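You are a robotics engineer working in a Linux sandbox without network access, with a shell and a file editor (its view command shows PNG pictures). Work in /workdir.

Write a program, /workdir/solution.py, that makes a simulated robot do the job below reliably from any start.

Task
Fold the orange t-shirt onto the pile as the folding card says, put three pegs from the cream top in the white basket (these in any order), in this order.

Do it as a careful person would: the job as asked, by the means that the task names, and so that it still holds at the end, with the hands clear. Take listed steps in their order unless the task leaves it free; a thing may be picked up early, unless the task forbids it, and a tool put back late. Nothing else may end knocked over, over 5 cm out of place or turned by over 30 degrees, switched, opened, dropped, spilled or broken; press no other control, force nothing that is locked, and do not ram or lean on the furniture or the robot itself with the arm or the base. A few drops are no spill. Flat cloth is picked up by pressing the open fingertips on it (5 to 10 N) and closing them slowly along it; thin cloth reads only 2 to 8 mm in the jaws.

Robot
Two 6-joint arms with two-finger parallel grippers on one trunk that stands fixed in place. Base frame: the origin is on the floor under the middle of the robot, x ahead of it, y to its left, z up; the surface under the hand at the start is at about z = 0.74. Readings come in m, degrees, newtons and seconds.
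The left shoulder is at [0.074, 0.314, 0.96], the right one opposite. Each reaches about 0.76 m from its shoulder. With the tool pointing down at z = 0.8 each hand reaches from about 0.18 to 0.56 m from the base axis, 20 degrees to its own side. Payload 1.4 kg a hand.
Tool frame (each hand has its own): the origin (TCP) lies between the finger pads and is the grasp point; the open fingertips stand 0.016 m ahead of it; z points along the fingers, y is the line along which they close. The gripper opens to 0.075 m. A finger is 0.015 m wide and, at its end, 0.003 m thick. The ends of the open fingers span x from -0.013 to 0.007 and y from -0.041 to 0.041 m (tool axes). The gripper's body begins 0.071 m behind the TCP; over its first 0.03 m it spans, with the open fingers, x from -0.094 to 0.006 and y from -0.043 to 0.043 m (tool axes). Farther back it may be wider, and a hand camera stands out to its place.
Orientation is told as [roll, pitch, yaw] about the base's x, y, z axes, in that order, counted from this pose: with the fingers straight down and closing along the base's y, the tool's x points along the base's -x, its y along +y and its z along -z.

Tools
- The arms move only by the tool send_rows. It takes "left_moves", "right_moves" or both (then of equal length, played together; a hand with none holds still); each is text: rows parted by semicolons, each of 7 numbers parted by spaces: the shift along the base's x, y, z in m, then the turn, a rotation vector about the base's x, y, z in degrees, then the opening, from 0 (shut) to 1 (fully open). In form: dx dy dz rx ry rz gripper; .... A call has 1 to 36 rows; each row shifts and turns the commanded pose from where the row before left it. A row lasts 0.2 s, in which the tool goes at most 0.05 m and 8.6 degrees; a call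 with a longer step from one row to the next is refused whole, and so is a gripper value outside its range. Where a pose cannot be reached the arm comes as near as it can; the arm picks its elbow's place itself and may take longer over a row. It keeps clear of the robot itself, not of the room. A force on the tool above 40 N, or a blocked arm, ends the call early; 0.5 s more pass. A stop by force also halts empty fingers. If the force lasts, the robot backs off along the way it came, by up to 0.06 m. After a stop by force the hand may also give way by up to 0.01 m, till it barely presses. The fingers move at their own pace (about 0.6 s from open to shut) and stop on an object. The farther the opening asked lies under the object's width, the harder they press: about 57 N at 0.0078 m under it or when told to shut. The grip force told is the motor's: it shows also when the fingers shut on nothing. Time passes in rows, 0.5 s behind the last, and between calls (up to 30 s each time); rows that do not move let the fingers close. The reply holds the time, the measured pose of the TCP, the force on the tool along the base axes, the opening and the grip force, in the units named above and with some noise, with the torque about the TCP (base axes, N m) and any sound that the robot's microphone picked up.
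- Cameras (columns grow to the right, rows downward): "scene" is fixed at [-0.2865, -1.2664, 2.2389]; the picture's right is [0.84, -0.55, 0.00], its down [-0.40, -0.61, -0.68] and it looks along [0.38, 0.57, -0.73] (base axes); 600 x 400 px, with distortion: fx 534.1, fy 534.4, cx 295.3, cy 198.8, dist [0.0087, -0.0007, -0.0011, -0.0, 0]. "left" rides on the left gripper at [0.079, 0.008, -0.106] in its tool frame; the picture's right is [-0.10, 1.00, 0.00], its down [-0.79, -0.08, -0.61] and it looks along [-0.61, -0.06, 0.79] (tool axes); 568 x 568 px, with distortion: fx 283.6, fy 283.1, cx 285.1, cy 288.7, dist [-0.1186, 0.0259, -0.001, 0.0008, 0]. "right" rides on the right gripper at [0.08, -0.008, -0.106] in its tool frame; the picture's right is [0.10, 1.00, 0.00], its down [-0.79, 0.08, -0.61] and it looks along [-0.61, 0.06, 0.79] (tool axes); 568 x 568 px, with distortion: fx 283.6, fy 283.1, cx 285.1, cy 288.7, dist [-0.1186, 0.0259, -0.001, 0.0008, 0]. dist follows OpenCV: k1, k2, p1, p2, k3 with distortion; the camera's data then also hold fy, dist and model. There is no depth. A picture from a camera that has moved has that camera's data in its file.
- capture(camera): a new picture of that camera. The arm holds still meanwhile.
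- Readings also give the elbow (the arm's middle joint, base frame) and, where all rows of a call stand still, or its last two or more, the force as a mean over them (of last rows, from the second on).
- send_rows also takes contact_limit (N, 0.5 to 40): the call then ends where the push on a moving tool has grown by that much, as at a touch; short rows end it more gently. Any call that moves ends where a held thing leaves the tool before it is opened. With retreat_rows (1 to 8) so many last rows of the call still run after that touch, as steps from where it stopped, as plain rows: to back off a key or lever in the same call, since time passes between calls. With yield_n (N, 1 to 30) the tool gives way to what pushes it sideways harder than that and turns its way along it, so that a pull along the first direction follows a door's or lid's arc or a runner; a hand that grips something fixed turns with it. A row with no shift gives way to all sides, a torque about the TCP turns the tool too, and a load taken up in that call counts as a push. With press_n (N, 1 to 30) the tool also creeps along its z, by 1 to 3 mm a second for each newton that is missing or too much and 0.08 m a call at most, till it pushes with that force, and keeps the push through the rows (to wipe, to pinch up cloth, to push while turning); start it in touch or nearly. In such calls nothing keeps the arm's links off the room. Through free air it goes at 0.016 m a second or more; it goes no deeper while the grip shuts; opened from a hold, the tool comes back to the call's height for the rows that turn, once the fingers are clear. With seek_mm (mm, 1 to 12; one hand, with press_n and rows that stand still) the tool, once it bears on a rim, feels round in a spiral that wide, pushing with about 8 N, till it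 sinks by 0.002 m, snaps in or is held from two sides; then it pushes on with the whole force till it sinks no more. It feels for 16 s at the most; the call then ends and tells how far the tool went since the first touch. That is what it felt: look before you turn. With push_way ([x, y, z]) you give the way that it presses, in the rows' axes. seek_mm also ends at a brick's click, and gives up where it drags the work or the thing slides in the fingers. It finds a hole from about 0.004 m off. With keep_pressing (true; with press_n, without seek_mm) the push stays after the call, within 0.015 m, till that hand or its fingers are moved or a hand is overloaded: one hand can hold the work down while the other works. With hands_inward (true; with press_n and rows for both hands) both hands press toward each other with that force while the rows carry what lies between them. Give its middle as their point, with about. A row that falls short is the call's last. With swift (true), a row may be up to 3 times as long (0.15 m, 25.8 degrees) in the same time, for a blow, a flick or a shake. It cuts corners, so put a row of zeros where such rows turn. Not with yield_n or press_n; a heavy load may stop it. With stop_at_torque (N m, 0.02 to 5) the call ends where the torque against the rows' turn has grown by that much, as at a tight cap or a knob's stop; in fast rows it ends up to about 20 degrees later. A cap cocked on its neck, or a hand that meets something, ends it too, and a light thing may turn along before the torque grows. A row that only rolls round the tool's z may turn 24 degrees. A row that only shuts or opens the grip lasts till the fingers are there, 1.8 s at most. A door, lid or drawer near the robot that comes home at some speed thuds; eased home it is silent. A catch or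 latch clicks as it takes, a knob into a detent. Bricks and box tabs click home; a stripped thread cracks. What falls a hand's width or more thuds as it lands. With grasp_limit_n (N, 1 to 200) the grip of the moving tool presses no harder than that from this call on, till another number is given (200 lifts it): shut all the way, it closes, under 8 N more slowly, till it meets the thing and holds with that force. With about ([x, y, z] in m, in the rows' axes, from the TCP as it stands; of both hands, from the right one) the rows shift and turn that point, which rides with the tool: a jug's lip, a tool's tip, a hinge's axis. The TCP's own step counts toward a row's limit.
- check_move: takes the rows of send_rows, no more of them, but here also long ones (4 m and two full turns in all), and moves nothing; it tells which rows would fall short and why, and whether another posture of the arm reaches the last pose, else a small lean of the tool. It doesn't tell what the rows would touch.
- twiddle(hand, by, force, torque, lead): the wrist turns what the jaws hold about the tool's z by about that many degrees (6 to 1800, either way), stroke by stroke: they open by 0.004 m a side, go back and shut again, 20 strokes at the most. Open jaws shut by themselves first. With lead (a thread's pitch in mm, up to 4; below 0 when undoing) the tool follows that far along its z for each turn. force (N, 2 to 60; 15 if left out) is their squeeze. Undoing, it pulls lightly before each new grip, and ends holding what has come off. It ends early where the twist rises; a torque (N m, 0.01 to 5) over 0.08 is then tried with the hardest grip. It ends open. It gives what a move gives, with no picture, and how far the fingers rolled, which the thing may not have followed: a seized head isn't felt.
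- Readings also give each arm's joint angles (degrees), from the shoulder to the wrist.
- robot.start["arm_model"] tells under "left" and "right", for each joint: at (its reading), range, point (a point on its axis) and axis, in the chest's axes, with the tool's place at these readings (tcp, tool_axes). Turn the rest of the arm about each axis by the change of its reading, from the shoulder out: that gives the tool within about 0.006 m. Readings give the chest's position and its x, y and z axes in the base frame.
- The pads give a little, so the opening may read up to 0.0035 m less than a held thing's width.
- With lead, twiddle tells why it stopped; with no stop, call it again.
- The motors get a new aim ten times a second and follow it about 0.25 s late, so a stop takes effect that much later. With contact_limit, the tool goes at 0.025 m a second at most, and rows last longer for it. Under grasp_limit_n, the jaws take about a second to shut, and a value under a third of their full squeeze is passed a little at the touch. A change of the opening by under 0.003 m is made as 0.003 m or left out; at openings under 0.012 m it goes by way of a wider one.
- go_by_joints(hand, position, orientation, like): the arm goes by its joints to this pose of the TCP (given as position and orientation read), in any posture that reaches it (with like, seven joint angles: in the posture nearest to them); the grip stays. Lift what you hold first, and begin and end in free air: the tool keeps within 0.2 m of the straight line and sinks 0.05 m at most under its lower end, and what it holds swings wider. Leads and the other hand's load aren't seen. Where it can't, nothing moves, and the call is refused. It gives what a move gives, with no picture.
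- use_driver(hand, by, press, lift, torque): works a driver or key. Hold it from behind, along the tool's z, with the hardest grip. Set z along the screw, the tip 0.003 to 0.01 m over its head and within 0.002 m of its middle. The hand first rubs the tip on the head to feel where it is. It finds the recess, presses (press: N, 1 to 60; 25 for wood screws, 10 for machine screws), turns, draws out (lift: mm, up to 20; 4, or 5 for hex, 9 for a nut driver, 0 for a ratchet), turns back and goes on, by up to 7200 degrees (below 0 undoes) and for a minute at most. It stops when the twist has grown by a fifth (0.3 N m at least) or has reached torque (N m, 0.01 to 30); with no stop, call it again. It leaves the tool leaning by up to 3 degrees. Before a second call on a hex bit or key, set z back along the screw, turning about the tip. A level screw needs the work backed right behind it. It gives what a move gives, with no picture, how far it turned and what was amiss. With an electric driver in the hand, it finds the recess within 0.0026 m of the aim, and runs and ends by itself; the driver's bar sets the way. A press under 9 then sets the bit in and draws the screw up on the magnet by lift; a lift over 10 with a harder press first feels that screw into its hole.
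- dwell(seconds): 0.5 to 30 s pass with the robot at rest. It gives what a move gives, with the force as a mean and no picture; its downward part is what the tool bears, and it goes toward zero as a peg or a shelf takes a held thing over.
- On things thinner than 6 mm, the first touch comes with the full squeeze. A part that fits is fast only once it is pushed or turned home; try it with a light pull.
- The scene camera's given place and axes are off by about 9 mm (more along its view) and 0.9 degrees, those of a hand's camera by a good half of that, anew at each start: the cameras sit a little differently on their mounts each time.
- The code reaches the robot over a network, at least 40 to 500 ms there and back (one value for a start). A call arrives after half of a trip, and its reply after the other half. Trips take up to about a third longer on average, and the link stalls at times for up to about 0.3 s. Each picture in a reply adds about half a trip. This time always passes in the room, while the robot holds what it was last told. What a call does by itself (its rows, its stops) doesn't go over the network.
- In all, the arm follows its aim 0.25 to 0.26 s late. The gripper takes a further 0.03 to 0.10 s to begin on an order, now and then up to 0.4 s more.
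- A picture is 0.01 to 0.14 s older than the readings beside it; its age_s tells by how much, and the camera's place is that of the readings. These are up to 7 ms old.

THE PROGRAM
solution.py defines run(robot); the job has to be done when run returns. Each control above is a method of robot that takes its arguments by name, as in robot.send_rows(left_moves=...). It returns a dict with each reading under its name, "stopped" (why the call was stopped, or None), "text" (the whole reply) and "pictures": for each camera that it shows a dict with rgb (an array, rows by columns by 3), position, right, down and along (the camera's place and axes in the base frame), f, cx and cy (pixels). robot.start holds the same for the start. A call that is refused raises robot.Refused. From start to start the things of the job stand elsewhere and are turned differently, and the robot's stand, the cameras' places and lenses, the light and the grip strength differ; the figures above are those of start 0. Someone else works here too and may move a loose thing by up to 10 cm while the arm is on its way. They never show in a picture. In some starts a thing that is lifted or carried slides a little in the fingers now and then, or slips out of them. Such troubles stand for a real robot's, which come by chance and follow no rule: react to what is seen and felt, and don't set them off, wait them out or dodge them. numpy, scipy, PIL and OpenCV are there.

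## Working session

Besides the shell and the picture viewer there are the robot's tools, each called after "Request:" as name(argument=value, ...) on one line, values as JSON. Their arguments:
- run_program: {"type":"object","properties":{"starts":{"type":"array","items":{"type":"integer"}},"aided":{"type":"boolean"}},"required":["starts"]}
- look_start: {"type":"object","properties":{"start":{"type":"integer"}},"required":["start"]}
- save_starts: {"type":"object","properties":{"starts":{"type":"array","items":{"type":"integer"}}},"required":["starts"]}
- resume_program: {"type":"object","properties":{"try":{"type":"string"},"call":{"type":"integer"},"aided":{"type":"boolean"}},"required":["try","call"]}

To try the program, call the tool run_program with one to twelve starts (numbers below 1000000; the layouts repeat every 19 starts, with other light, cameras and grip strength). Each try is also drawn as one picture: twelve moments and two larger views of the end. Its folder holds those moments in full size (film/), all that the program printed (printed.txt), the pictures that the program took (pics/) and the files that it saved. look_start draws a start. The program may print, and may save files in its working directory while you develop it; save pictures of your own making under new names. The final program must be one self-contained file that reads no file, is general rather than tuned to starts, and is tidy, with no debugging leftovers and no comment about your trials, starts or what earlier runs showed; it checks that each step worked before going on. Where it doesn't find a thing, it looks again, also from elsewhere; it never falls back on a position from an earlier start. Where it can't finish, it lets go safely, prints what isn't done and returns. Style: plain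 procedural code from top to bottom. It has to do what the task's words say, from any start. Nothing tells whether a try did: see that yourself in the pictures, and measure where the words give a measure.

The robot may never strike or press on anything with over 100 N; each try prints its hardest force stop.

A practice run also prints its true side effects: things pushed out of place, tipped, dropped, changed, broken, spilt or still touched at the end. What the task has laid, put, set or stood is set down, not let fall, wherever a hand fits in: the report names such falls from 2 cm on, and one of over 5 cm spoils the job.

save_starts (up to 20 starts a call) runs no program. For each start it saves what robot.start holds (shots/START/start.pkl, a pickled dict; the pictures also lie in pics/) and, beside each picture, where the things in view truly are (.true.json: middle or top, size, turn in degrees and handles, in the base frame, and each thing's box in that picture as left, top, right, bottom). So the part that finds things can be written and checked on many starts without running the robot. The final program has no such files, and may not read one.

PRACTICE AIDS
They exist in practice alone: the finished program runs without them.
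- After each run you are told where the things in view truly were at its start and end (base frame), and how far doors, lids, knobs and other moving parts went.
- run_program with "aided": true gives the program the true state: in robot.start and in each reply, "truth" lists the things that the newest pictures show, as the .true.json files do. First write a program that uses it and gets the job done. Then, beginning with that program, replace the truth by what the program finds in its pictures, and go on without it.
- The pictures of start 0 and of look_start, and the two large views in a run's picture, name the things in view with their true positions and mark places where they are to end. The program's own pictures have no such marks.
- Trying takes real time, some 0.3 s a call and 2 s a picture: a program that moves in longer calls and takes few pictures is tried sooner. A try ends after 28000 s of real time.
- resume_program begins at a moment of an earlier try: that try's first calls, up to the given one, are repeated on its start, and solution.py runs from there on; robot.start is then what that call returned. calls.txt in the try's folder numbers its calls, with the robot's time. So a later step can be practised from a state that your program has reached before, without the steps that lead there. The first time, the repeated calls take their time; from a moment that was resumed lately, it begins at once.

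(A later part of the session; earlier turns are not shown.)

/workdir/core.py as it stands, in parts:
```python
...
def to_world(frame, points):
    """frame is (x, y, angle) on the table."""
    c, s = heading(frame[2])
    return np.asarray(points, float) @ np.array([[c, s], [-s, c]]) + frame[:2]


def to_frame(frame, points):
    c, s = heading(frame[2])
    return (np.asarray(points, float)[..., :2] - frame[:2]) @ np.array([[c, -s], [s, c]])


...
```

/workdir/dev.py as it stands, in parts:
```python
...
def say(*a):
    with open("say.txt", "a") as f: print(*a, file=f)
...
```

View /workdir/v/a.png

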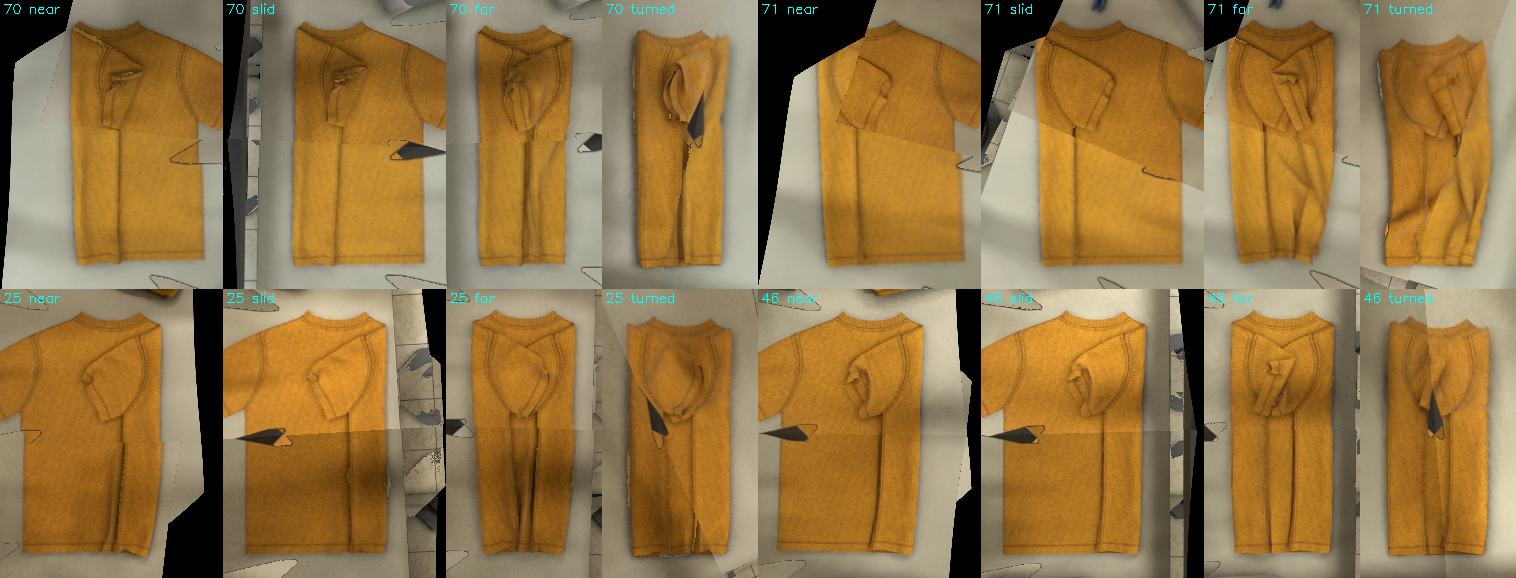

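```bash
cd /workdir && for r in runs/02[3456]_start*; do echo -n "${r:5} "; awk '/MARK survey/,/MARK far/' $r/say.txt | grep -E '^grasp|^NEAR|^WIDTH|^SLID|^far flap' | sed -E 's/grasp (.)[a-z]* /\1 /; s/ lean//; s/ yaw//; s/far flap place ([0-9]\.[0-9]{0,2})[0-9]* \[[^]]*\] ([0-9-]*).*/P \1 \2/; s/SLID.*//' | tr '\n' '|'; echo; done; diff old/fold_025.py fold.py | head -80
```

```text
023_start21 l 0.0 0.0 7 -93|r 0.0 0.0 0 -93|NEAR [0.0802 0.0969]|P 0.51 90||l 0.0 0.28 39 -73|r 0.0 0.0 0 -89|WIDTH [0.1693 0.1951]|
023_start28 l 0.0 0.0 0 -98|r 0.02 0.5 0 -69|NEAR [0.0802 0.1005]|P 0.0 270||l 0.0 0.0 28 -92|r 0.0 0.28 0 72|WIDTH [0.1782 0.1916]|
023_start32 l 0.0 0.7 18 58|r 0.0 0.0 0 -82|NEAR [0.0733 0.077 ]|P 0.08 90||l 0.0 0.28 28 -74|r 0.0 0.0 0 90|WIDTH [0.1542 0.1772]|
023_start50 l 0.0 0.28 0 -104|r 0.0 0.0 0 -88|NEAR [0.081  0.1029]|P 0.06 90||l 0.0 0.28 25 -74|r 0.0 0.0 0 90|l 0.012 0.28 25 -74|WIDTH [0.1761 0.1975]|
023_start62 l 0.0 0.0 0 -94|r 0.016 0.28 0 -78|NEAR [0.0729 0.1027]|P 0.0 270||l 0.0 0.0 25 -93|r 0.0 0.28 0 71|WIDTH [0.1592 0.197 ]|
023_start64 l 0.0 0.0 0 -101|r 0.0 0.28 0 -265|NEAR [0.0784 0.0864]|P 0.0 270||l 0.0 0.0 23 -90|r 0.0 0.5 28 61|WIDTH [0.1856 0.187 ]|
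024_start19 l 0.0 0.5 7 62|r 0.0 0.0 0 -269|NEAR [0.0804 0.0792]|P 0.01 90||l 0.0 0.28 21 -73|r 0.0 0.0 0 -269|WIDTH [0.1721 0.1807]|
024_start22 l 0.0 0.0 0 -90|r 0.0 0.28 2 -74|NEAR [0.0805 0.0988]|P 0.0 270||l 0.0 0.0 0 -91|r 0.0 0.28 16 73|WIDTH [0.1718 0.1943]|
024_start26 l 0.0 0.0 0 -101|r 0.0 0.28 0 -265|NEAR [0.0859 0.0884]|P 0.0 270||l 0.0 0.0 21 -89|r 0.0 0.5 30 62|WIDTH [0.1794 0.1865]|
024_start29 l 0.0 0.28 2 -104|r 0.0 0.0 0 -88|NEAR [0.0774 0.0956]|P 0.31 90||l 0.0 0.28 34 -74|r 0.0 0.0 0 -90|WIDTH [0.1745 0.1987]|
024_start31 l 0.0 0.28 0 -104|r 0.0 0.0 0 -88|NEAR [0.077  0.0956]|P 0.06 89||l 0.0 0.28 25 -74|r 0.0 0.0 0 90|WIDTH [0.171  0.1839]|
024_start35 l 0.0 0.0 0 -85|r 0.0 0.28 0 -69|NEAR [0.0764 0.0956]|P 0.0 270||l 0.0 0.0 0 -89|r 0.0 0.5 21 62|WIDTH [0.1561 0.1756]|
025_start39 l 0.0 0.5 2 51|r 0.0 0.0 0 -100|NEAR [0.0823 0.0979]|P 0.07 90||l 0.0 0.28 25 -73|r 0.0 0.0 0 -269|WIDTH [0.1634 0.1972]|
025_start52 l 0.0 0.28 2 -93|r 0.0 0.0 0 -77|NEAR [0.0848 0.1069]|P 0.46 110||l 0.0 0.28 30 -53|r 0.0 0.4 37 -46|l 0.012 0.28 30 -53|WIDTH [0.1788 0.1893]|
025_start55 l 0.0 0.28 0 -101|r 0.0 0.0 0 -85|NEAR [0.0764 0.0964]|P 0.08 89||l 0.0 0.28 28 -72|r 0.0 0.0 0 -268|WIDTH [0.1829 0.1899]|
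025_start59 l 0.0 0.7 14 48|r 0.0 0.0 0 -92|NEAR [0.0766 0.0886]|P 0.48 90||l 0.0 0.28 41 -74|r 0.0 0.0 0 -90|l 0.012 0.28 39 -74|WIDTH [0.1657 0.1718]|
025_start66 l 0.0 0.0 0 -97|r 0.02 0.5 0 -69|NEAR [0.0728 0.0832]|P 0.0 270||l 0.0 0.0 28 -92|r 0.0 0.28 0 72|l 0.012 0.0 25 -92|WIDTH [0.1605 0.1856]|
025_start81 l 0.0 0.0 0 -93|r 0.012 0.28 0 -77|NEAR [0.0762 0.0796]|P 0.0 270||l 0.0 0.0 18 -90|r 0.0 0.28 0 74|WIDTH [0.1685 0.1864]|
026_start25 l 0.0 0.0 0 -86|r 0.0 0.28 0 -250|NEAR [0.0762 0.0972]|P 0.01 270||l 0.0 0.0 0 -93|r 0.0 0.28 21 71|WIDTH [0.1551 0.1964] [-0.0065  0.0007]|
026_start30 l 0.0 0.28 0 -109|r 0.0 0.0 0 87|NEAR [0.0913 0.1014]|P 0.01 90||l 0.0 0.28 28 -73|r 0.0 0.0 0 -269|WIDTH [0.1819 0.1876] [-0.0025  0.0001]|
026_start46 l 0.0 0.0 0 -89|r 0.0 0.28 2 -73|NEAR [0.0826 0.0986]|P 0.01 270||l 0.0 0.0 0 -91|r 0.0 0.28 16 73|WIDTH [0.1781 0.1881] [ 0.0004 -0.0001]|
026_start53 l 0.0 0.0 0 -89|r 0.004 0.28 0 -73|NEAR [0.0786 0.0916]|P 0.0 270||l 0.0 0.0 16 -90|r 0.0 0.28 0 74|WIDTH [0.1734 0.1858] [ 0.0004 -0.0018]|
026_start70 l 0.0 0.7 18 58|r 0.0 0.0 0 -82|NEAR [0.0663 0.0727]|P 0.08 90||l 0.0 0.28 25 -72|r 0.0 0.0 0 -268|WIDTH [0.1529 0.1686] [0.0092 0.0111]|
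026_start71 l 0.0 0.28 5 -93|r 0.0 0.0 0 -77|NEAR [0.0781 0.0945]|P 0.46 110||l 0.0 0.28 32 -53|r 0.0 0.4 39 -46|l 0.012 0.28 30 -53|WIDTH [0.1668 0.2013] [-0.0012 -0.0007]|
51c51
<                 "least": 0.0012}
---
>                 "least": THINNEST}
59,60c59,60
< def flap_grasp(job, shirt, side, hand, part, attempt):
<     """The pinch nearest to the hem's corner or the sleeve's tip that the hand reaches; farther in at each attempt."""
---
> def flap_grasp(job, shirt, side, hand, part, deeper):
>     """The pinch nearest to the hem's corner or the sleeve's tip, and at least so deep, that the hand reaches."""
63c63
<     for inset in np.arange(0.012 * attempt, 0.06, 0.004):
---
>     for inset in np.arange(deeper, 0.06, 0.004):
80d79
<     flip = np.array([1, side])
82,83c81,85
<                    lambda hand, attempt: flap_grasp(job, shirt, side, hand, parts[hand], attempt))
<     paths = {hand: [] for hand in parts}
---
>                    lambda hand, deeper: flap_grasp(job, shirt, side, hand, parts[hand], deeper))
>     if places is None:
>         return shirt
>     flip, onward = np.array([1, side]), -side * heading(shirt[2] + np.pi / 2)
>     paths, strokes = {hand: [] for hand in parts}, {}
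85,87c87,89
<         start = to_frame(shirt, true_pose(job, hand)[0]) * flip
<         held = to_frame(shirt, places[hand][0]) * flip + part["hold"]
<         axis, upright = part["crease"] + 0.010, tool_axes(bearing(places[hand][1][:, 1]) - np.pi / 2)
---
>         start, spot = (to_frame(shirt, point) * flip for point in (true_pose(job, hand)[0], places[hand][0]))
>         held, axis = spot + part["hold"], part["crease"] + 0.010
>         upright = tool_axes(bearing(places[hand][1][:, 1]) - np.pi / 2)
94a97
>         strokes[hand] = onward * min(1 + 30 * (part["spot"][1] - spot[1]), 1.6)
97,98c100,101
<     onward = -side * heading(shirt[2] + np.pi / 2)
<     let_go(job, dict.fromkeys(parts, onward))
---
>     trim(job, [hand for hand in parts if shortfall(job, hand)[2] < 0], 0.8 * UP)
>     let_go(job, strokes)
147,153c150,151
<     """The frame of the shirt with both sides folded in, from the middle of its hem along its middle line, and its
<     width at the hem."""
<     shirt = track(views, shirt, STRIP, heights=STRIP_HEIGHTS)[0]
<     left, right = fold_line(views, shirt, 1), fold_line(views, shirt, -1)
<     say("WIDTH", (left + right)([0, 0.42]))
<     middle = (left - right) / 2
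<     return np.r_[to_world(shirt, [0, middle(0)]), shirt[2] + np.arctan(middle(1) - middle(0))], (left + right)(0.02)
---
>     """The frame of the shirt with both sides folded in, from the middle of its hem along its middle line."""
>     return centred(views, track(views, shirt, STRIP, heights=STRIP_HEIGHTS)[0], (0.02, 0.4))[0]
178c176
<     strip = measure_strip(views, shirt)[0]
---
>     strip = measure_strip(views, shirt)
```

```bash
cd /workdir && cat sv.py ctop.py fc.py; python3 sv.py v/a.png 12 far runs/025_start* runs/026_start* runs/024_start* runs/023_start*
```

```text
# sv.py out cols tag:cam,... runs : top views of the whole strip in the frame of the tag's mark
import pickle,sys,cv2,numpy as np
from core import *
T=[];nc=int(sys.argv[2]);cell=0.0018
for run in sys.argv[4:]:
    S=pickle.load(open(run+'/shots.pkl','rb'))
    for sp in sys.argv[3].split(','):
        tag,cam=(sp.split(':')+[''])[:2]
        try: f=pickle.load(open(f'{run}/mark_{tag}.pkl','rb'))[2]['shirt']; V=[v for t,v in S if t==tag][-2:]
        except: V=[]
        P=grid(f if V else np.zeros(3),(-0.04,0.48),(-0.2,0.2) if tag in('near','slid') else (-0.14,0.14),cell)[::-1,::-1]
        im=np.zeros(P.shape[:2]+(3,),np.uint8)
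        if V:
            I=[sample(v,v['rgb'],P,TABLE+.008) for v in V if not cam or v['name']==cam]
            D=[np.linalg.norm(P-v['place'][:2],axis=-1)+9*(i.max(-1)<75) for v,i in zip([v for v in V if not cam or v['name']==cam],I)]
            im=np.ascontiguousarray(np.take_along_axis(np.array(I),np.argmin(D,0)[None,...,None],0)[0])
        cv2.putText(im,run.split('start')[-1]+' '+tag,(3,13),0,0.45,(0,255,255),1); T.append(im)
R=[np.hstack(T[i:i+nc]) for i in range(0,len(T),nc)]; W=max(r.shape[1] for r in R)
cv2.imwrite(sys.argv[1],np.vstack([np.pad(r,((0,0),(0,W-r.shape[1]),(0,0))) for r in R])[:,:,::-1])
# ctop.py out cols cell tags runs... : top view centred on the truth of the shirt, for each single view with the tag (tag[:cam[:idx]])
import sys,pickle,os
from core import *
out,nc,cell=sys.argv[1],int(sys.argv[2]),float(sys.argv[3]);T=[]; H=float(os.environ.get('H',.16))
for run in sys.argv[5:]:
    S=pickle.load(open(run+'/shots.pkl','rb'))
    for sp in sys.argv[4].split(','):
        tag,cam,i=(sp.split(':')+['',''])[:3]
        V=[v for t,v in S if t==tag and v['name']!='scene' and (not cam or v['name']==cam)]
        if len(V)<=max(int(i or 0),0): T.append(np.zeros((len(np.arange(-H,H,cell)),)*2+(3,),np.uint8)); continue
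        v=V[int(i or 0)]; Z=.80 if tag in('done','patted','home') else .78 if tag in('pile','drawn') else .755
        m={'patted':'done','packet':'half'}.get(tag,tag)
        try:
            _,_,ex=pickle.load(open(f'{run}/mark_{m}.pkl','rb'))
            f=ex['pile'] if 'pile' in ex else ex['shirt']
        except FileNotFoundError: f=np.array([.4,0,0])
        G=grid(f,(-H,H),(-H,H),cell); im=np.ascontiguousarray(sample(v,v['rgb'],G,Z)[::-1,::-1])
        n=im.shape[0]; cv2.rectangle(im,(int(n/2-.0945/cell),int(n/2-.1145/cell)),(int(n/2+.0945/cell),int(n/2+.1145/cell)),(0,255,255),1)
        cv2.putText(im,run.split('start')[-1]+' '+tag,(3,13),0,0.45,(0,255,255),1); T.append(im)
while len(T)%nc: T.append(T[0]*0)
cv2.imwrite(out,np.vstack([np.hstack(T[i:i+nc]) for i in range(0,len(T),nc)])[:,:,::-1])
# fc.py runs : true hem corners through the far fold, in the slid frame, with the fingertips
import sys,pickle,numpy as np
from core import *
np.set_printoptions(precision=0,suppress=True,linewidth=200)
for r in sys.argv[1:]:
    L=pickle.load(open(r+'/log.pkl','rb'))
    try: n0,job,e=pickle.load(open(f'{r}/mark_slid.pkl','rb')); n1=pickle.load(open(f'{r}/mark_far.pkl','rb'))[0]
    except: continue
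    print(r); last=None; hand='right' if np.sin(e['shirt'][2])>0 else 'left'
    for k in range(n0,n1+1):
        for t in L[k][2].get('truth',[]):
            if t['name']=='orange t-shirt' and 'own_corners' in t and t['own_corners']!=last and hand+'_width' in L[k][2]:
                last=t['own_corners']; C=np.array(t['own_corners'][:2]); P=to_frame(e['shirt'],to_world(job['first'],to_frame(job['true0'],C)))
                job['reply']=L[k][2]; tip=true_pose(job,hand)[0]
                print('  ',k,*[np.r_[p,z-.74]*1000 for p,z in zip(P,C[:,2])],'tip',np.r_[to_frame(e['shirt'],tip),tip[2]-.74]*1000,L[k][2][hand+'_width'])
```

View /workdir/v/a.png

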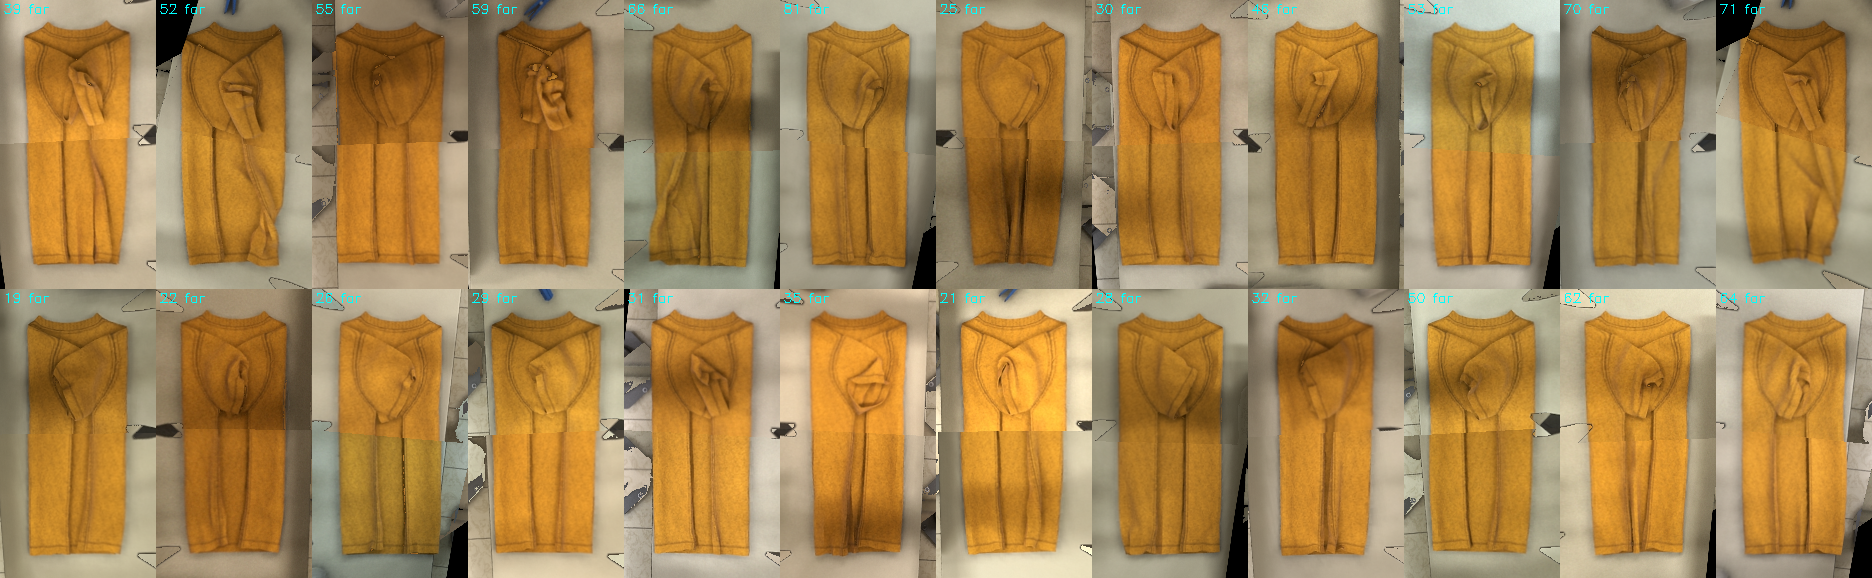

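```bash
cd /workdir && H=.15 python3 ctop.py v/a.png 6 0.001 packet:right,round0:right,end:right,end:left,done,patted runs/026_start70 runs/026_start71 runs/026_start25 runs/026_start46; for s in 70 71 25 46 30; do echo == $s; awk '/MARK drawn/,/MARK patted/' runs/026_start$s/say.txt | grep -E '^END|^WIDTH|pinched|hanging|over|landed|DONE|SQUARE|slack' | sed -E 's/ rot \[[^]]*\]//g; s/array//g' | cut -c1-190; done
```

```text
== 70
WIDTH [0.1685 0.1678] [0.0052 0.0018]
END 0.055 {'left': ([1.0165, 5.2068, 9.2909]), 'right': ([-10.0206,  -5.087 ,  -1.6122])}
pinched [0.0061, 0.0054] [51.5, 55.4] l [-2.2  1.9 -2.2] r [6.4 4.1 1. ]
hanging [0.0058, 0.0054] [50.5, 54.1]
over l [ 0.6 -2.6 -2.3] r [4.2 6.4 0.7]
landed l [-3.9 -5.7  2.8] r [0.1 3.8 5.7] ([-2.0, -1.0], -54, -151, 'top', 52)
DONE ([3.0, -1.0], -94, -157, 'top', 40)
== 71
WIDTH [0.1928 0.1889] [-0.0021  0.0002]
END 0.063 {'left': ([-9.5283, -2.7009,  2.385 ]), 'right': ([-1.1817,  0.666 ,  3.1117])}
pinched [0.0048, 0.0076] [59.8, 47.7] l [-0.2  1.6 -2.1] r [8.7 4.2 3.6]
pinched [0.0046] [57.7] l [-3.1  4.1 -2. ]
pinched [0.0053] [57.2] l [-2.5  4.7 -1.9]
hanging [0.0051, 0.0074] [57.0, 46.3]
over l [ 1.2 -3.4 -4.9] r [1.  3.4 1.9]
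landed l [-3.1 -6.7  3.4] r [0.5 3.8 7.7] ([11.0, 1.0], -72, -130, 'top', 59)
DONE ([19.0, 0.0], -130, -125, 'top', 39)
== 25
WIDTH [0.1832 0.1853] [ 0.0005 -0.0011]
END 0.06113892714335829 {'left': ([-5.4686,  1.0546,  1.9877]), 'right': ([-7.7335, -3.2361,  1.735 ])}
pinched [0.0043, 0.0061] [47.5, 48.5] l [ 5.  -1.9  1.9] r [ 7.1 -0.2  1. ]
pinched [0.0043] [54.8] l [ 5.8 -1.7  2. ]
pinched [0.0054] [54.3] l [ 2.7 -0.7  1.5]
hanging [0.005, 0.0058] [53.3, 47.8]
over l [ 2.9 -3.2  4.6] r [1.1 3.1 0.7]
landed l [-2.5 -6.9  6.8] r [-3.2  3.3  5.1] ([-7.0, -6.0], -34, -45, 'top', 56)
DONE ([-3.0, -6.0], -58, -50, 'top', 37)
== 46
WIDTH [0.1874 0.1858] [-0.0009  0.0011]
END 0.06231809209174635 {'left': ([-9.4301, -4.9409, -1.3957]), 'right': ([-15.5167,  -7.7031,  -2.6858])}
slack [(0.0065, 21.3)]
pinched [0.0042, 0.0055] [54.9, 40.3] l [-1.4  0.3 -0.9] r [ 2.9  0.9 -1.8]
slack [(0.0074, 15.3)]
pinched [0.0064] [30.6] l [ 1.4  1.6 -0.8]
hanging [0.0062, 0.005] [29.7, 38.7]
over l [3.1 0.6 1.9] r [2.  6.6 0.1]
landed l [-0.3 -5.2  5.9] r [-5.2  5.5  2.8] ([-8.0, -1.0], 12, 11, 'top', 52)
DONE ([-6.0, -1.0], -5, 6, 'top', 41)
== 30
WIDTH [0.1806 0.1848] [-0.0004 -0.0003]
END 0.060358494530614995 {'left': ([-5.9566, -1.0588,  0.6587]), 'right': ([-2.9186, -1.019 ,  0.2858])}
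slack [(0.0068, 23.5)]
pinched [0.0064, 0.0061] [35.2, 33.5] l [ 5.6  0.2 -1.3] r [2.8 2.5 2.1]
hanging [0.0061, 0.0059] [34.4, 32.3]
over l [ 0.5 -0.3 -3.1] r [-1.1  1.7  0.6]
landed l [-0.5 -2.9  6.8] r [-1.4  2.3  4.3] ([-11.0, -3.0], -2, 8, 'top', 52)
DONE ([-6.0, -3.0], 19, 3, 'top', 39)
```

View /workdir/v/a.png

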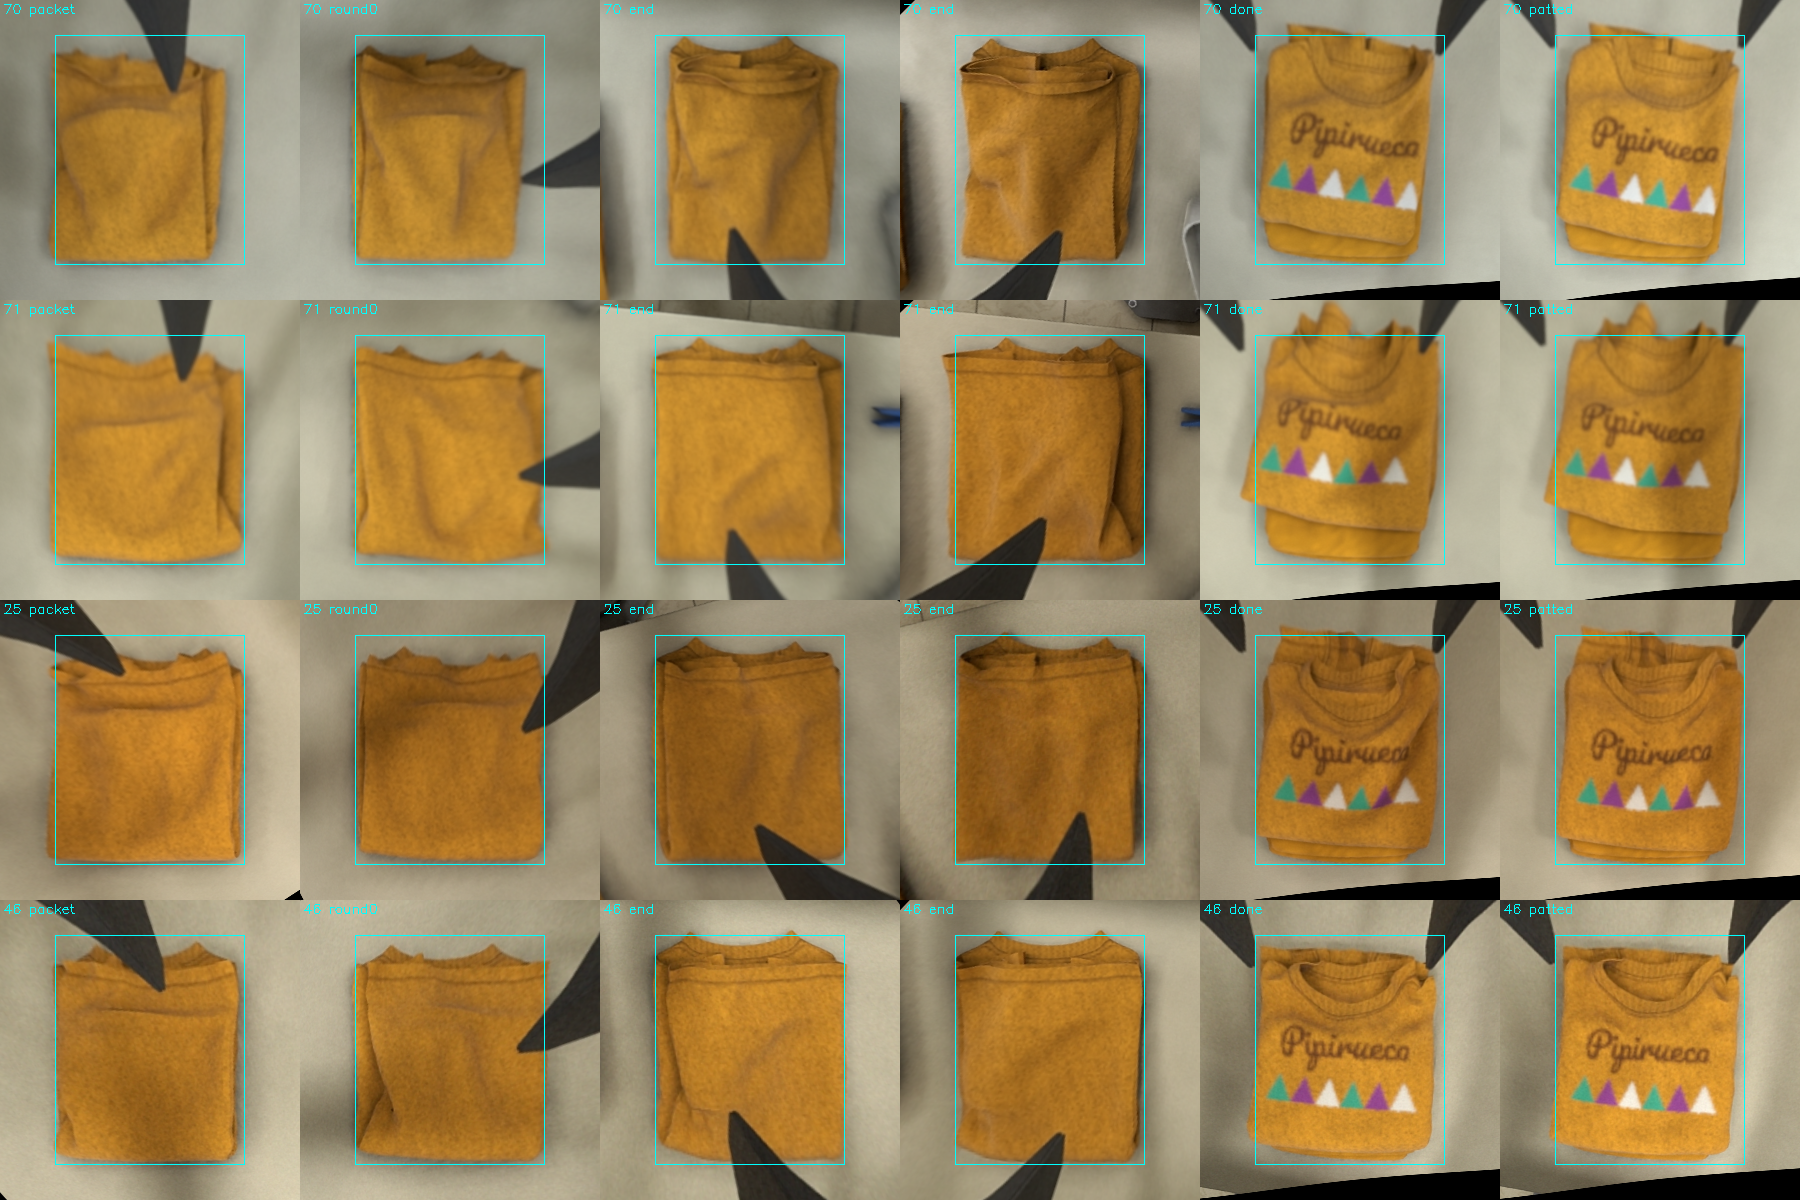

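```bash
cd /workdir && cat > sh2.py <<'E'
# sh2.py runs: neck minus hem along the packet, before and after the flip
import pickle,sys,numpy as np
from core import *
np.set_printoptions(precision=0,suppress=True,linewidth=200)
for run in sys.argv[1:]:
    L=pickle.load(open(run+'/log.pkl','rb')); out=[]
    for tag in ('half','end','done','patted'):
        try: n,job,e=pickle.load(open(f'{run}/mark_{tag}.pkl','rb'))
        except FileNotFoundError: continue
        S=[t for _,_,c in L[:n+1] for t in c.get('truth',[]) if t['name']=='orange t-shirt' and 'neck' in t][-1]
        f=e.get('shirt',e.get('pile')); F=lambda p:1000*to_frame(f,to_world(job['first'],to_frame(job['true0'],np.array(p))))
        H=F(S['own_corners'][:2]); N=F(S['neck']); C=F(S['corners'])
        out.append(f"{tag}: neck {N} hem-neck u{H[:,0]-N[0]} v{H[:,1].mean()-N[1]:.0f} len {np.ptp(C[:,0]):.0f}")
    w=[l.split(']')[0][8:]+']' for l in open(run+'/say.txt').read().split('MARK end')[-1].split('\n') if l.startswith('pinched')]
    print(run[5:8],run.split('start')[-1],' | '.join(out[:2]+out[3:] or out),''.join(w).replace('0.00',''))
E
python3 sh2.py runs/024_start* runs/025_start* runs/026_start*; python3 up.py runs/026_start* | cut -c1-200; python3 - <<'E'
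import pickle
L=pickle.load(open('/workdir/runs/026_start30/log.pkl','rb'))
print([t for _,_,c in L for t in c.get('truth',[]) if t['name']=='orange t-shirt'][-1])
print([t for _,_,c in L for t in c.get('truth',[]) if t['name']=='folded orange t-shirt'][-1])
E
```

```text
024 19 half: neck [100.  14.] hem-neck u[-22. -20.] v-9 len 212 | end: neck [108.   9.] hem-neck u[-26. -20.] v-10 len 201 [52, 41][33][33][26][22]
024 22 half: neck [109.  -7.] hem-neck u[-39. -39.] v7 len 208 | end: neck [111.  -0.] hem-neck u[-39. -39.] v6 len 207 | patted: neck [ 87. -10.] hem-neck u[-50. -23.] v182 len 125 [29, 35][29, 39][29, 45][36]
024 26 half: neck [107. -13.] hem-neck u[-25. -28.] v7 len 213 | end: neck [109.  -8.] hem-neck u[-18. -32.] v9 len 215 | patted: neck [100.  -7.] hem-neck u[ -0. -75.] v45 len 221 [29, 42][19, 29][35, 38][58, 29][38]
024 29 half: neck [109.   4.] hem-neck u[-30. -31.] v1 len 212 | end: neck [114.   9.] hem-neck u[-30. -32.] v3 len 212 | patted: neck [95. -4.] hem-neck u[ -15. -100.] v60 len 189 [62, 36][56]
024 31 half: neck [108.   4.] hem-neck u[-29. -35.] v-5 len 215 | end: neck [113.  -0.] hem-neck u[-30. -34.] v-4 len 213 [46, 29][0.0, 23][12, 26][64, 23][2]
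024 35 half: neck [112.  -8.] hem-neck u[-33. -27.] v0 len 223 | end: neck [108.   6.] hem-neck u[-33. -29.] v5 len 211 | patted: neck [29. 99.] hem-neck u[64. 66.] v-114 len 199 [53, 23][17][33][33]
025 39 half: neck [93. -2.] hem-neck u[-2.  5.] v18 len 205 | end: neck [100.  -4.] hem-neck u[-2.  2.] v18 len 205 | patted: neck [108.   3.] hem-neck u[8. 5.] v-21 len 208 [31, 64][34][48]
025 52  [22, 22][0.0, 25][2][4, 0.0][0.0][0.0][0.0][0.0]
025 55 half: neck [91.  4.] hem-neck u[4. 4.] v-9 len 193 | end: neck [96.  5.] hem-neck u[10.  1.] v-8 len 203 | patted: neck [ 95. -16.] hem-neck u[22. 16.] v17 len 211 [42, 68][42][7]
025 59 half: neck [94.  4.] hem-neck u[ 7. -1.] v2 len 202 | end: neck [95.  0.] hem-neck u[ 8. -0.] v3 len 207 | patted: neck [  7. -88.] hem-neck u[ 32. 105.] v105 len 206 [32, 64][3][3][35]
025 66 half: neck [ 96. -18.] hem-neck u[ -5. -20.] v50 len 200 | end: neck [102. -19.] hem-neck u[ -4. -21.] v49 len 199 | patted: neck [83. -1.] hem-neck u[13.  4.] v-32 len 185 [34, 28][42, 25][34, 28][48, 45]
025 81 half: neck [ 94. -18.] hem-neck u[ -7. -17.] v26 len 197 | end: neck [ 98. -10.] hem-neck u[ -6. -19.] v27 len 204 [2, 78][0.0][08][04][0.0]
026 25 half: neck [94. -7.] hem-neck u[ 4. -3.] v-3 len 204 | end: neck [98. -0.] hem-neck u[ 5. -5.] v-4 len 206 | patted: neck [ 79. -16.] hem-neck u[34. 16.] v9 len 232 [43, 61][43][54]
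026 30 half: neck [88. -3.] hem-neck u[ 8. 10.] v18 len 204 | end: neck [93. -4.] hem-neck u[ 8. 10.] v18 len 209 | patted: neck [80. -6.] hem-neck u[35. 40.] v-5 len 217 [64, 61]
026 46 half: neck [98.  1.] hem-neck u[-12.  -6.] v-6 len 199 | end: neck [103.   4.] hem-neck u[-12.  -6.] v-7 len 200 | patted: neck [ 85. -17.] hem-neck u[13.  6.] v14 len 215 [42, 55][64]
026 53 half: neck [90. -2.] hem-neck u[ 9. 12.] v-4 len 194 | end: neck [93.  7.] hem-neck u[10. 11.] v-2 len 212 | patted: neck [  7. -89.] hem-neck u[105. 105.] v82 len 218 [56, 7]
026 70 half: neck [93. 30.] hem-neck u[-13.  -0.] v-3 len 223 | end: neck [101.  12.] hem-neck u[-12.   0.] v-3 len 222 | patted: neck [ 92. -23.] hem-neck u[18. 19.] v2 len 224 [61, 54]
026 71 half: neck [93. -5.] hem-neck u[7. 3.] v14 len 201 | end: neck [96. -6.] hem-neck u[8. 2.] v15 len 201 | patted: neck [113.  -4.] hem-neck u[29. 17.] v-17 len 223 [48, 76][46][53]
runs/026_start25
   60 [  3. -32.  18.] [ 2. 20. 19.] [333. -41.  23.] [326.  28.  14.] [421.  -8.   2.]
   62 [  3. -33.  17.] [ 2. 21. 19.] [333. -41.  23.] [326.  28.  14.] [421.  -8.   2.]
   63 [ 17. -42.  31.] [-4. 30. 21.] [328. -41.  23.] [320.  28.  14.] [416.  -6.   2.]
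   64 [ 26. -32. 220.] [ 11.  31. 204.] [241. -46.  23.] [234.  22.  14.] [329. -12.   2.]
   65 [ 25. -35. 219.] [  7.  30. 203.] [239. -47.  23.] [231.  22.  14.] [328. -13.   2.]
   66 [ 24. -38. 218.] [  5.  30. 203.] [238. -46.  23.] [231.  22.  14.] [326. -12.   2.]
   67 [295. -54.  52.] [276.  24.  43.] [250. -48.  15.] [240.  23.  12.] [331. -15.   2.]
   68 [340. -53.   7.] [337.   8.   4.] [254. -47.  16.] [248.  24.  13.] [338. -19.   2.]
runs/026_start30
   60 [  2. -30.  22.] [10. 28. 13.] [325. -22.  15.] [347.   9.  17.] [424.  -6.   2.]
   62 [  1. -31.  23.] [ 8. 31. 14.] [325. -22.  15.] [347.   9.  17.] [424.  -6.   2.]
   63 [  4. -41.  25.] [ 5. 42. 27.] [315. -18.  15.] [338.  13.  17.] [414.  -1.   2.]
   64 [  4. -41.  25.] [ 6. 41. 27.] [315. -18.  15.] [338.  13.  17.] [414.  -1.   2.]
   65 [  3. -42.  25.] [ 6. 42. 28.] [315. -18.  15.] [338.  13.  17.] [414.  -1.   2.]
   66 [ 24. -26. 204.] [ 13.  35. 207.] [231. -19.  15.] [252.  12.  17.] [330.   1.   2.]
   67 [ 22. -26. 204.] [ 12.  38. 206.] [230. -20.  15.] [251.  13.  17.] [329.   1.   2.]
   68 [ 20. -26. 204.] [ 12.  40. 206.] [230. -20.  15.] [251.  13.  17.] [329.   1.   2.]
   69 [285.  -8.  40.] [285.  51.  41.] [235. -19.  13.] [258.  14.  14.] [331.   1.   2.]
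   70 [349. -10.   2.] [348.  48.   6.] [245. -23.  13.] [267.  10.  14.] [341.   0.   2.]
runs/026_start46
   62 [  5. -18.  16.] [-2. 24. 20.] [342.   3.  26.] [319.  22.   8.] [419.  -4.   2.]
   64 [  1. -22.  16.] [-5. 31. 19.] [342.   3.  27.] [319.  22.   8.] [419.  -4.   2.]
   65 [  9. -27.  32.] [-1. 50. 21.] [331.   8.  27.] [308.  27.   8.] [410.   3.   2.]
   66 [  8. -27.  31.] [-1. 50. 21.] [331.   8.  27.] [308.  27.   8.] [410.   3.   2.]
   67 [ 10. -30.  34.] [-1. 50. 21.] [331.   8.  27.] [308.  27.   8.] [410.   3.   2.]
   68 [ 18. -24. 216.] [  7.  48. 206.] [246.   4.  26.] [224.  23.   8.] [325.  -2.   2.]
   69 [ 14. -27. 214.] [  3.  50. 205.] [243.   4.  27.] [221.  23.   8.] [322.  -2.   2.]
   70 [ 14. -27. 215.] [  3.  50. 205.] [243.   4.  26.] [221.  23.   8.] [322.  -2.   2.]
   71 [267. -40.  50.] [257.  37.  45.] [252.   4.  17.] [226.  21.   5.] [325.  -2.   2.]
   72 [312. -38.   7.] [319.  22.   4.] [253.   5.  23.] [226.  21.   7.] [325.  -2.   2.]
runs/026_start53
   65 [  4. -10.  19.] [ 4. 37. 19.] [327. -17.  17.] [330.  26.  14.] [418. -13.   2.]
   75 [  3. -12.  19.] [ 4. 41. 21.] [327. -17.  17.] [330.  26.  14.] [418. -13.   2.]
   76 [ 10. -16.  38.] [19. 45. 20.] [316. -18.  17.] [322.  25.  14.] [409. -20.   2.]
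   77 [ 26. -14. 216.] [ 12.  42. 194.] [225.  -9.  17.] [229.  34.  14.] [318.  -6.   2.]
   78 [ 25. -14. 215.] [ 12.  44. 193.] [225. -10.  17.] [228.  34.  14.] [317.  -6.   2.]
   79 [ 24. -14. 215.] [ 11.  45. 192.] [225. -10.  17.] [228.  34.  14.] [317.  -6.   2.]
   80 [267. -24.  51.] [251.  36.  37.] [230. -11.  17.] [230.  33.  11.] [319.  -4.   2.]
   81 [323. -25.  56.] [345.  34.   7.] [249. -16.  17.] [246.  28.  12.] [337.  -0.   2.]
   82 [350. -38.  10.] [345.  33.   7.] [249. -16.  17.] [246.  28.  12.] [337.  -0.   2.]
runs/026_start70
   60 [  1. -15.  28.] [-3.  6. 18.] [339.  10.  17.] [336.  17.  18.] [424.  14.   2.]
   62 [  2. -10.  27.] [-7.  8. 17.] [339.  10.  17.] [336.  17.  18.] [423.  14.   2.]
   63 [ -2. -10.  22.] [-9. 17. 20.] [323.  14.  17.] [321.  21.  18.] [408.  21.   2.]
   64 [ 14.  -4. 207.] [ -3.  12. 202.] [238.  12.  17.] [235.  18.  18.] [322.  24.   2.]
   65 [ 14.  -5. 207.] [ -4.  15. 201.] [236.  11.  17.] [233.  18.  18.] [321.  23.   2.]
   67 [290.  12.  45.] [260.  28.  50.] [246.  10.  11.] [243.  18.  14.] [326.  24.   2.]
   68 [314.  17.   5.] [326.  23.   5.] [246.  11.  14.] [242.  18.  16.] [326.  24.   2.]
runs/026_start71
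   65 [ -4. -38.  20.] [ 9. 44. 13.] [321. -30.  13.] [332.  -8.  29.] [409.   7.   2.]
   66 [ -4. -39.  19.] [ 9. 44. 13.] [321. -30.  13.] [332.  -8.  29.] [409.   7.   2.]
   67 [  1. -46.  21.] [ 8. 43. 12.] [321. -30.  13.] [332.  -8.  29.] [409.   7.   2.]
   68 [ 23. -49.  35.] [ 4. 49. 12.] [318. -32.  13.] [331.  -9.  29.] [408.   2.   2.]
   69 [ 26. -52. 209.] [  4.  44. 179.] [241. -29.  13.] [252.  -6.  29.] [329.   7.   2.]
   70 [ 23. -52. 209.] [  3.  47. 178.] [238. -29.  13.] [251.  -7.  29.] [329.   7.   2.]
   71 [ 22. -51. 209.] [  2.  49. 177.] [238. -29.  13.] [251.  -7.  29.] [328.   6.   2.]
   72 [278. -43.  52.] [260.  55.  26.] [249. -29.   6.] [267.  -6.  12.] [335.   8.   2.]
   73 [355. -11.  15.] [339.  64.   8.] [261. -29.   9.] [277.  -6.  17.] [345.  12.   2.]
   74 [355. -11.  14.] [339.  64.   8.] [261. -29.   9.] [277.  -6.  17.] [345.  12.   2.]
{'name': 'orange t-shirt', 'centre': [0.464, -0.305, 0.792], 'corners': [[0.574, -0.403, 0.775], [0.601, -0.235, 0.784], [0.386, -0.199, 0.788], [0.361, -0.385, 0.785]], 'top_z': 0.812, 'own_corners': [[0.585, -0.303, 0.805], [0.58, -0.361, 0.793], [0.463, -0.271, 0.794], [0.485, -0.311, 0.787]], 'lies_open': 0.29, 'neck': [0.547, -0.321, 0.788]}
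{'name': 'folded orange t-shirt', 'centre': [0.469, -0.306, 0.75], 'size': [0.189, 0.229, 0.021], 'yaw': -100.0, 'tilt': 0, 'foot_top_z': [0.738, 0.762]}
```

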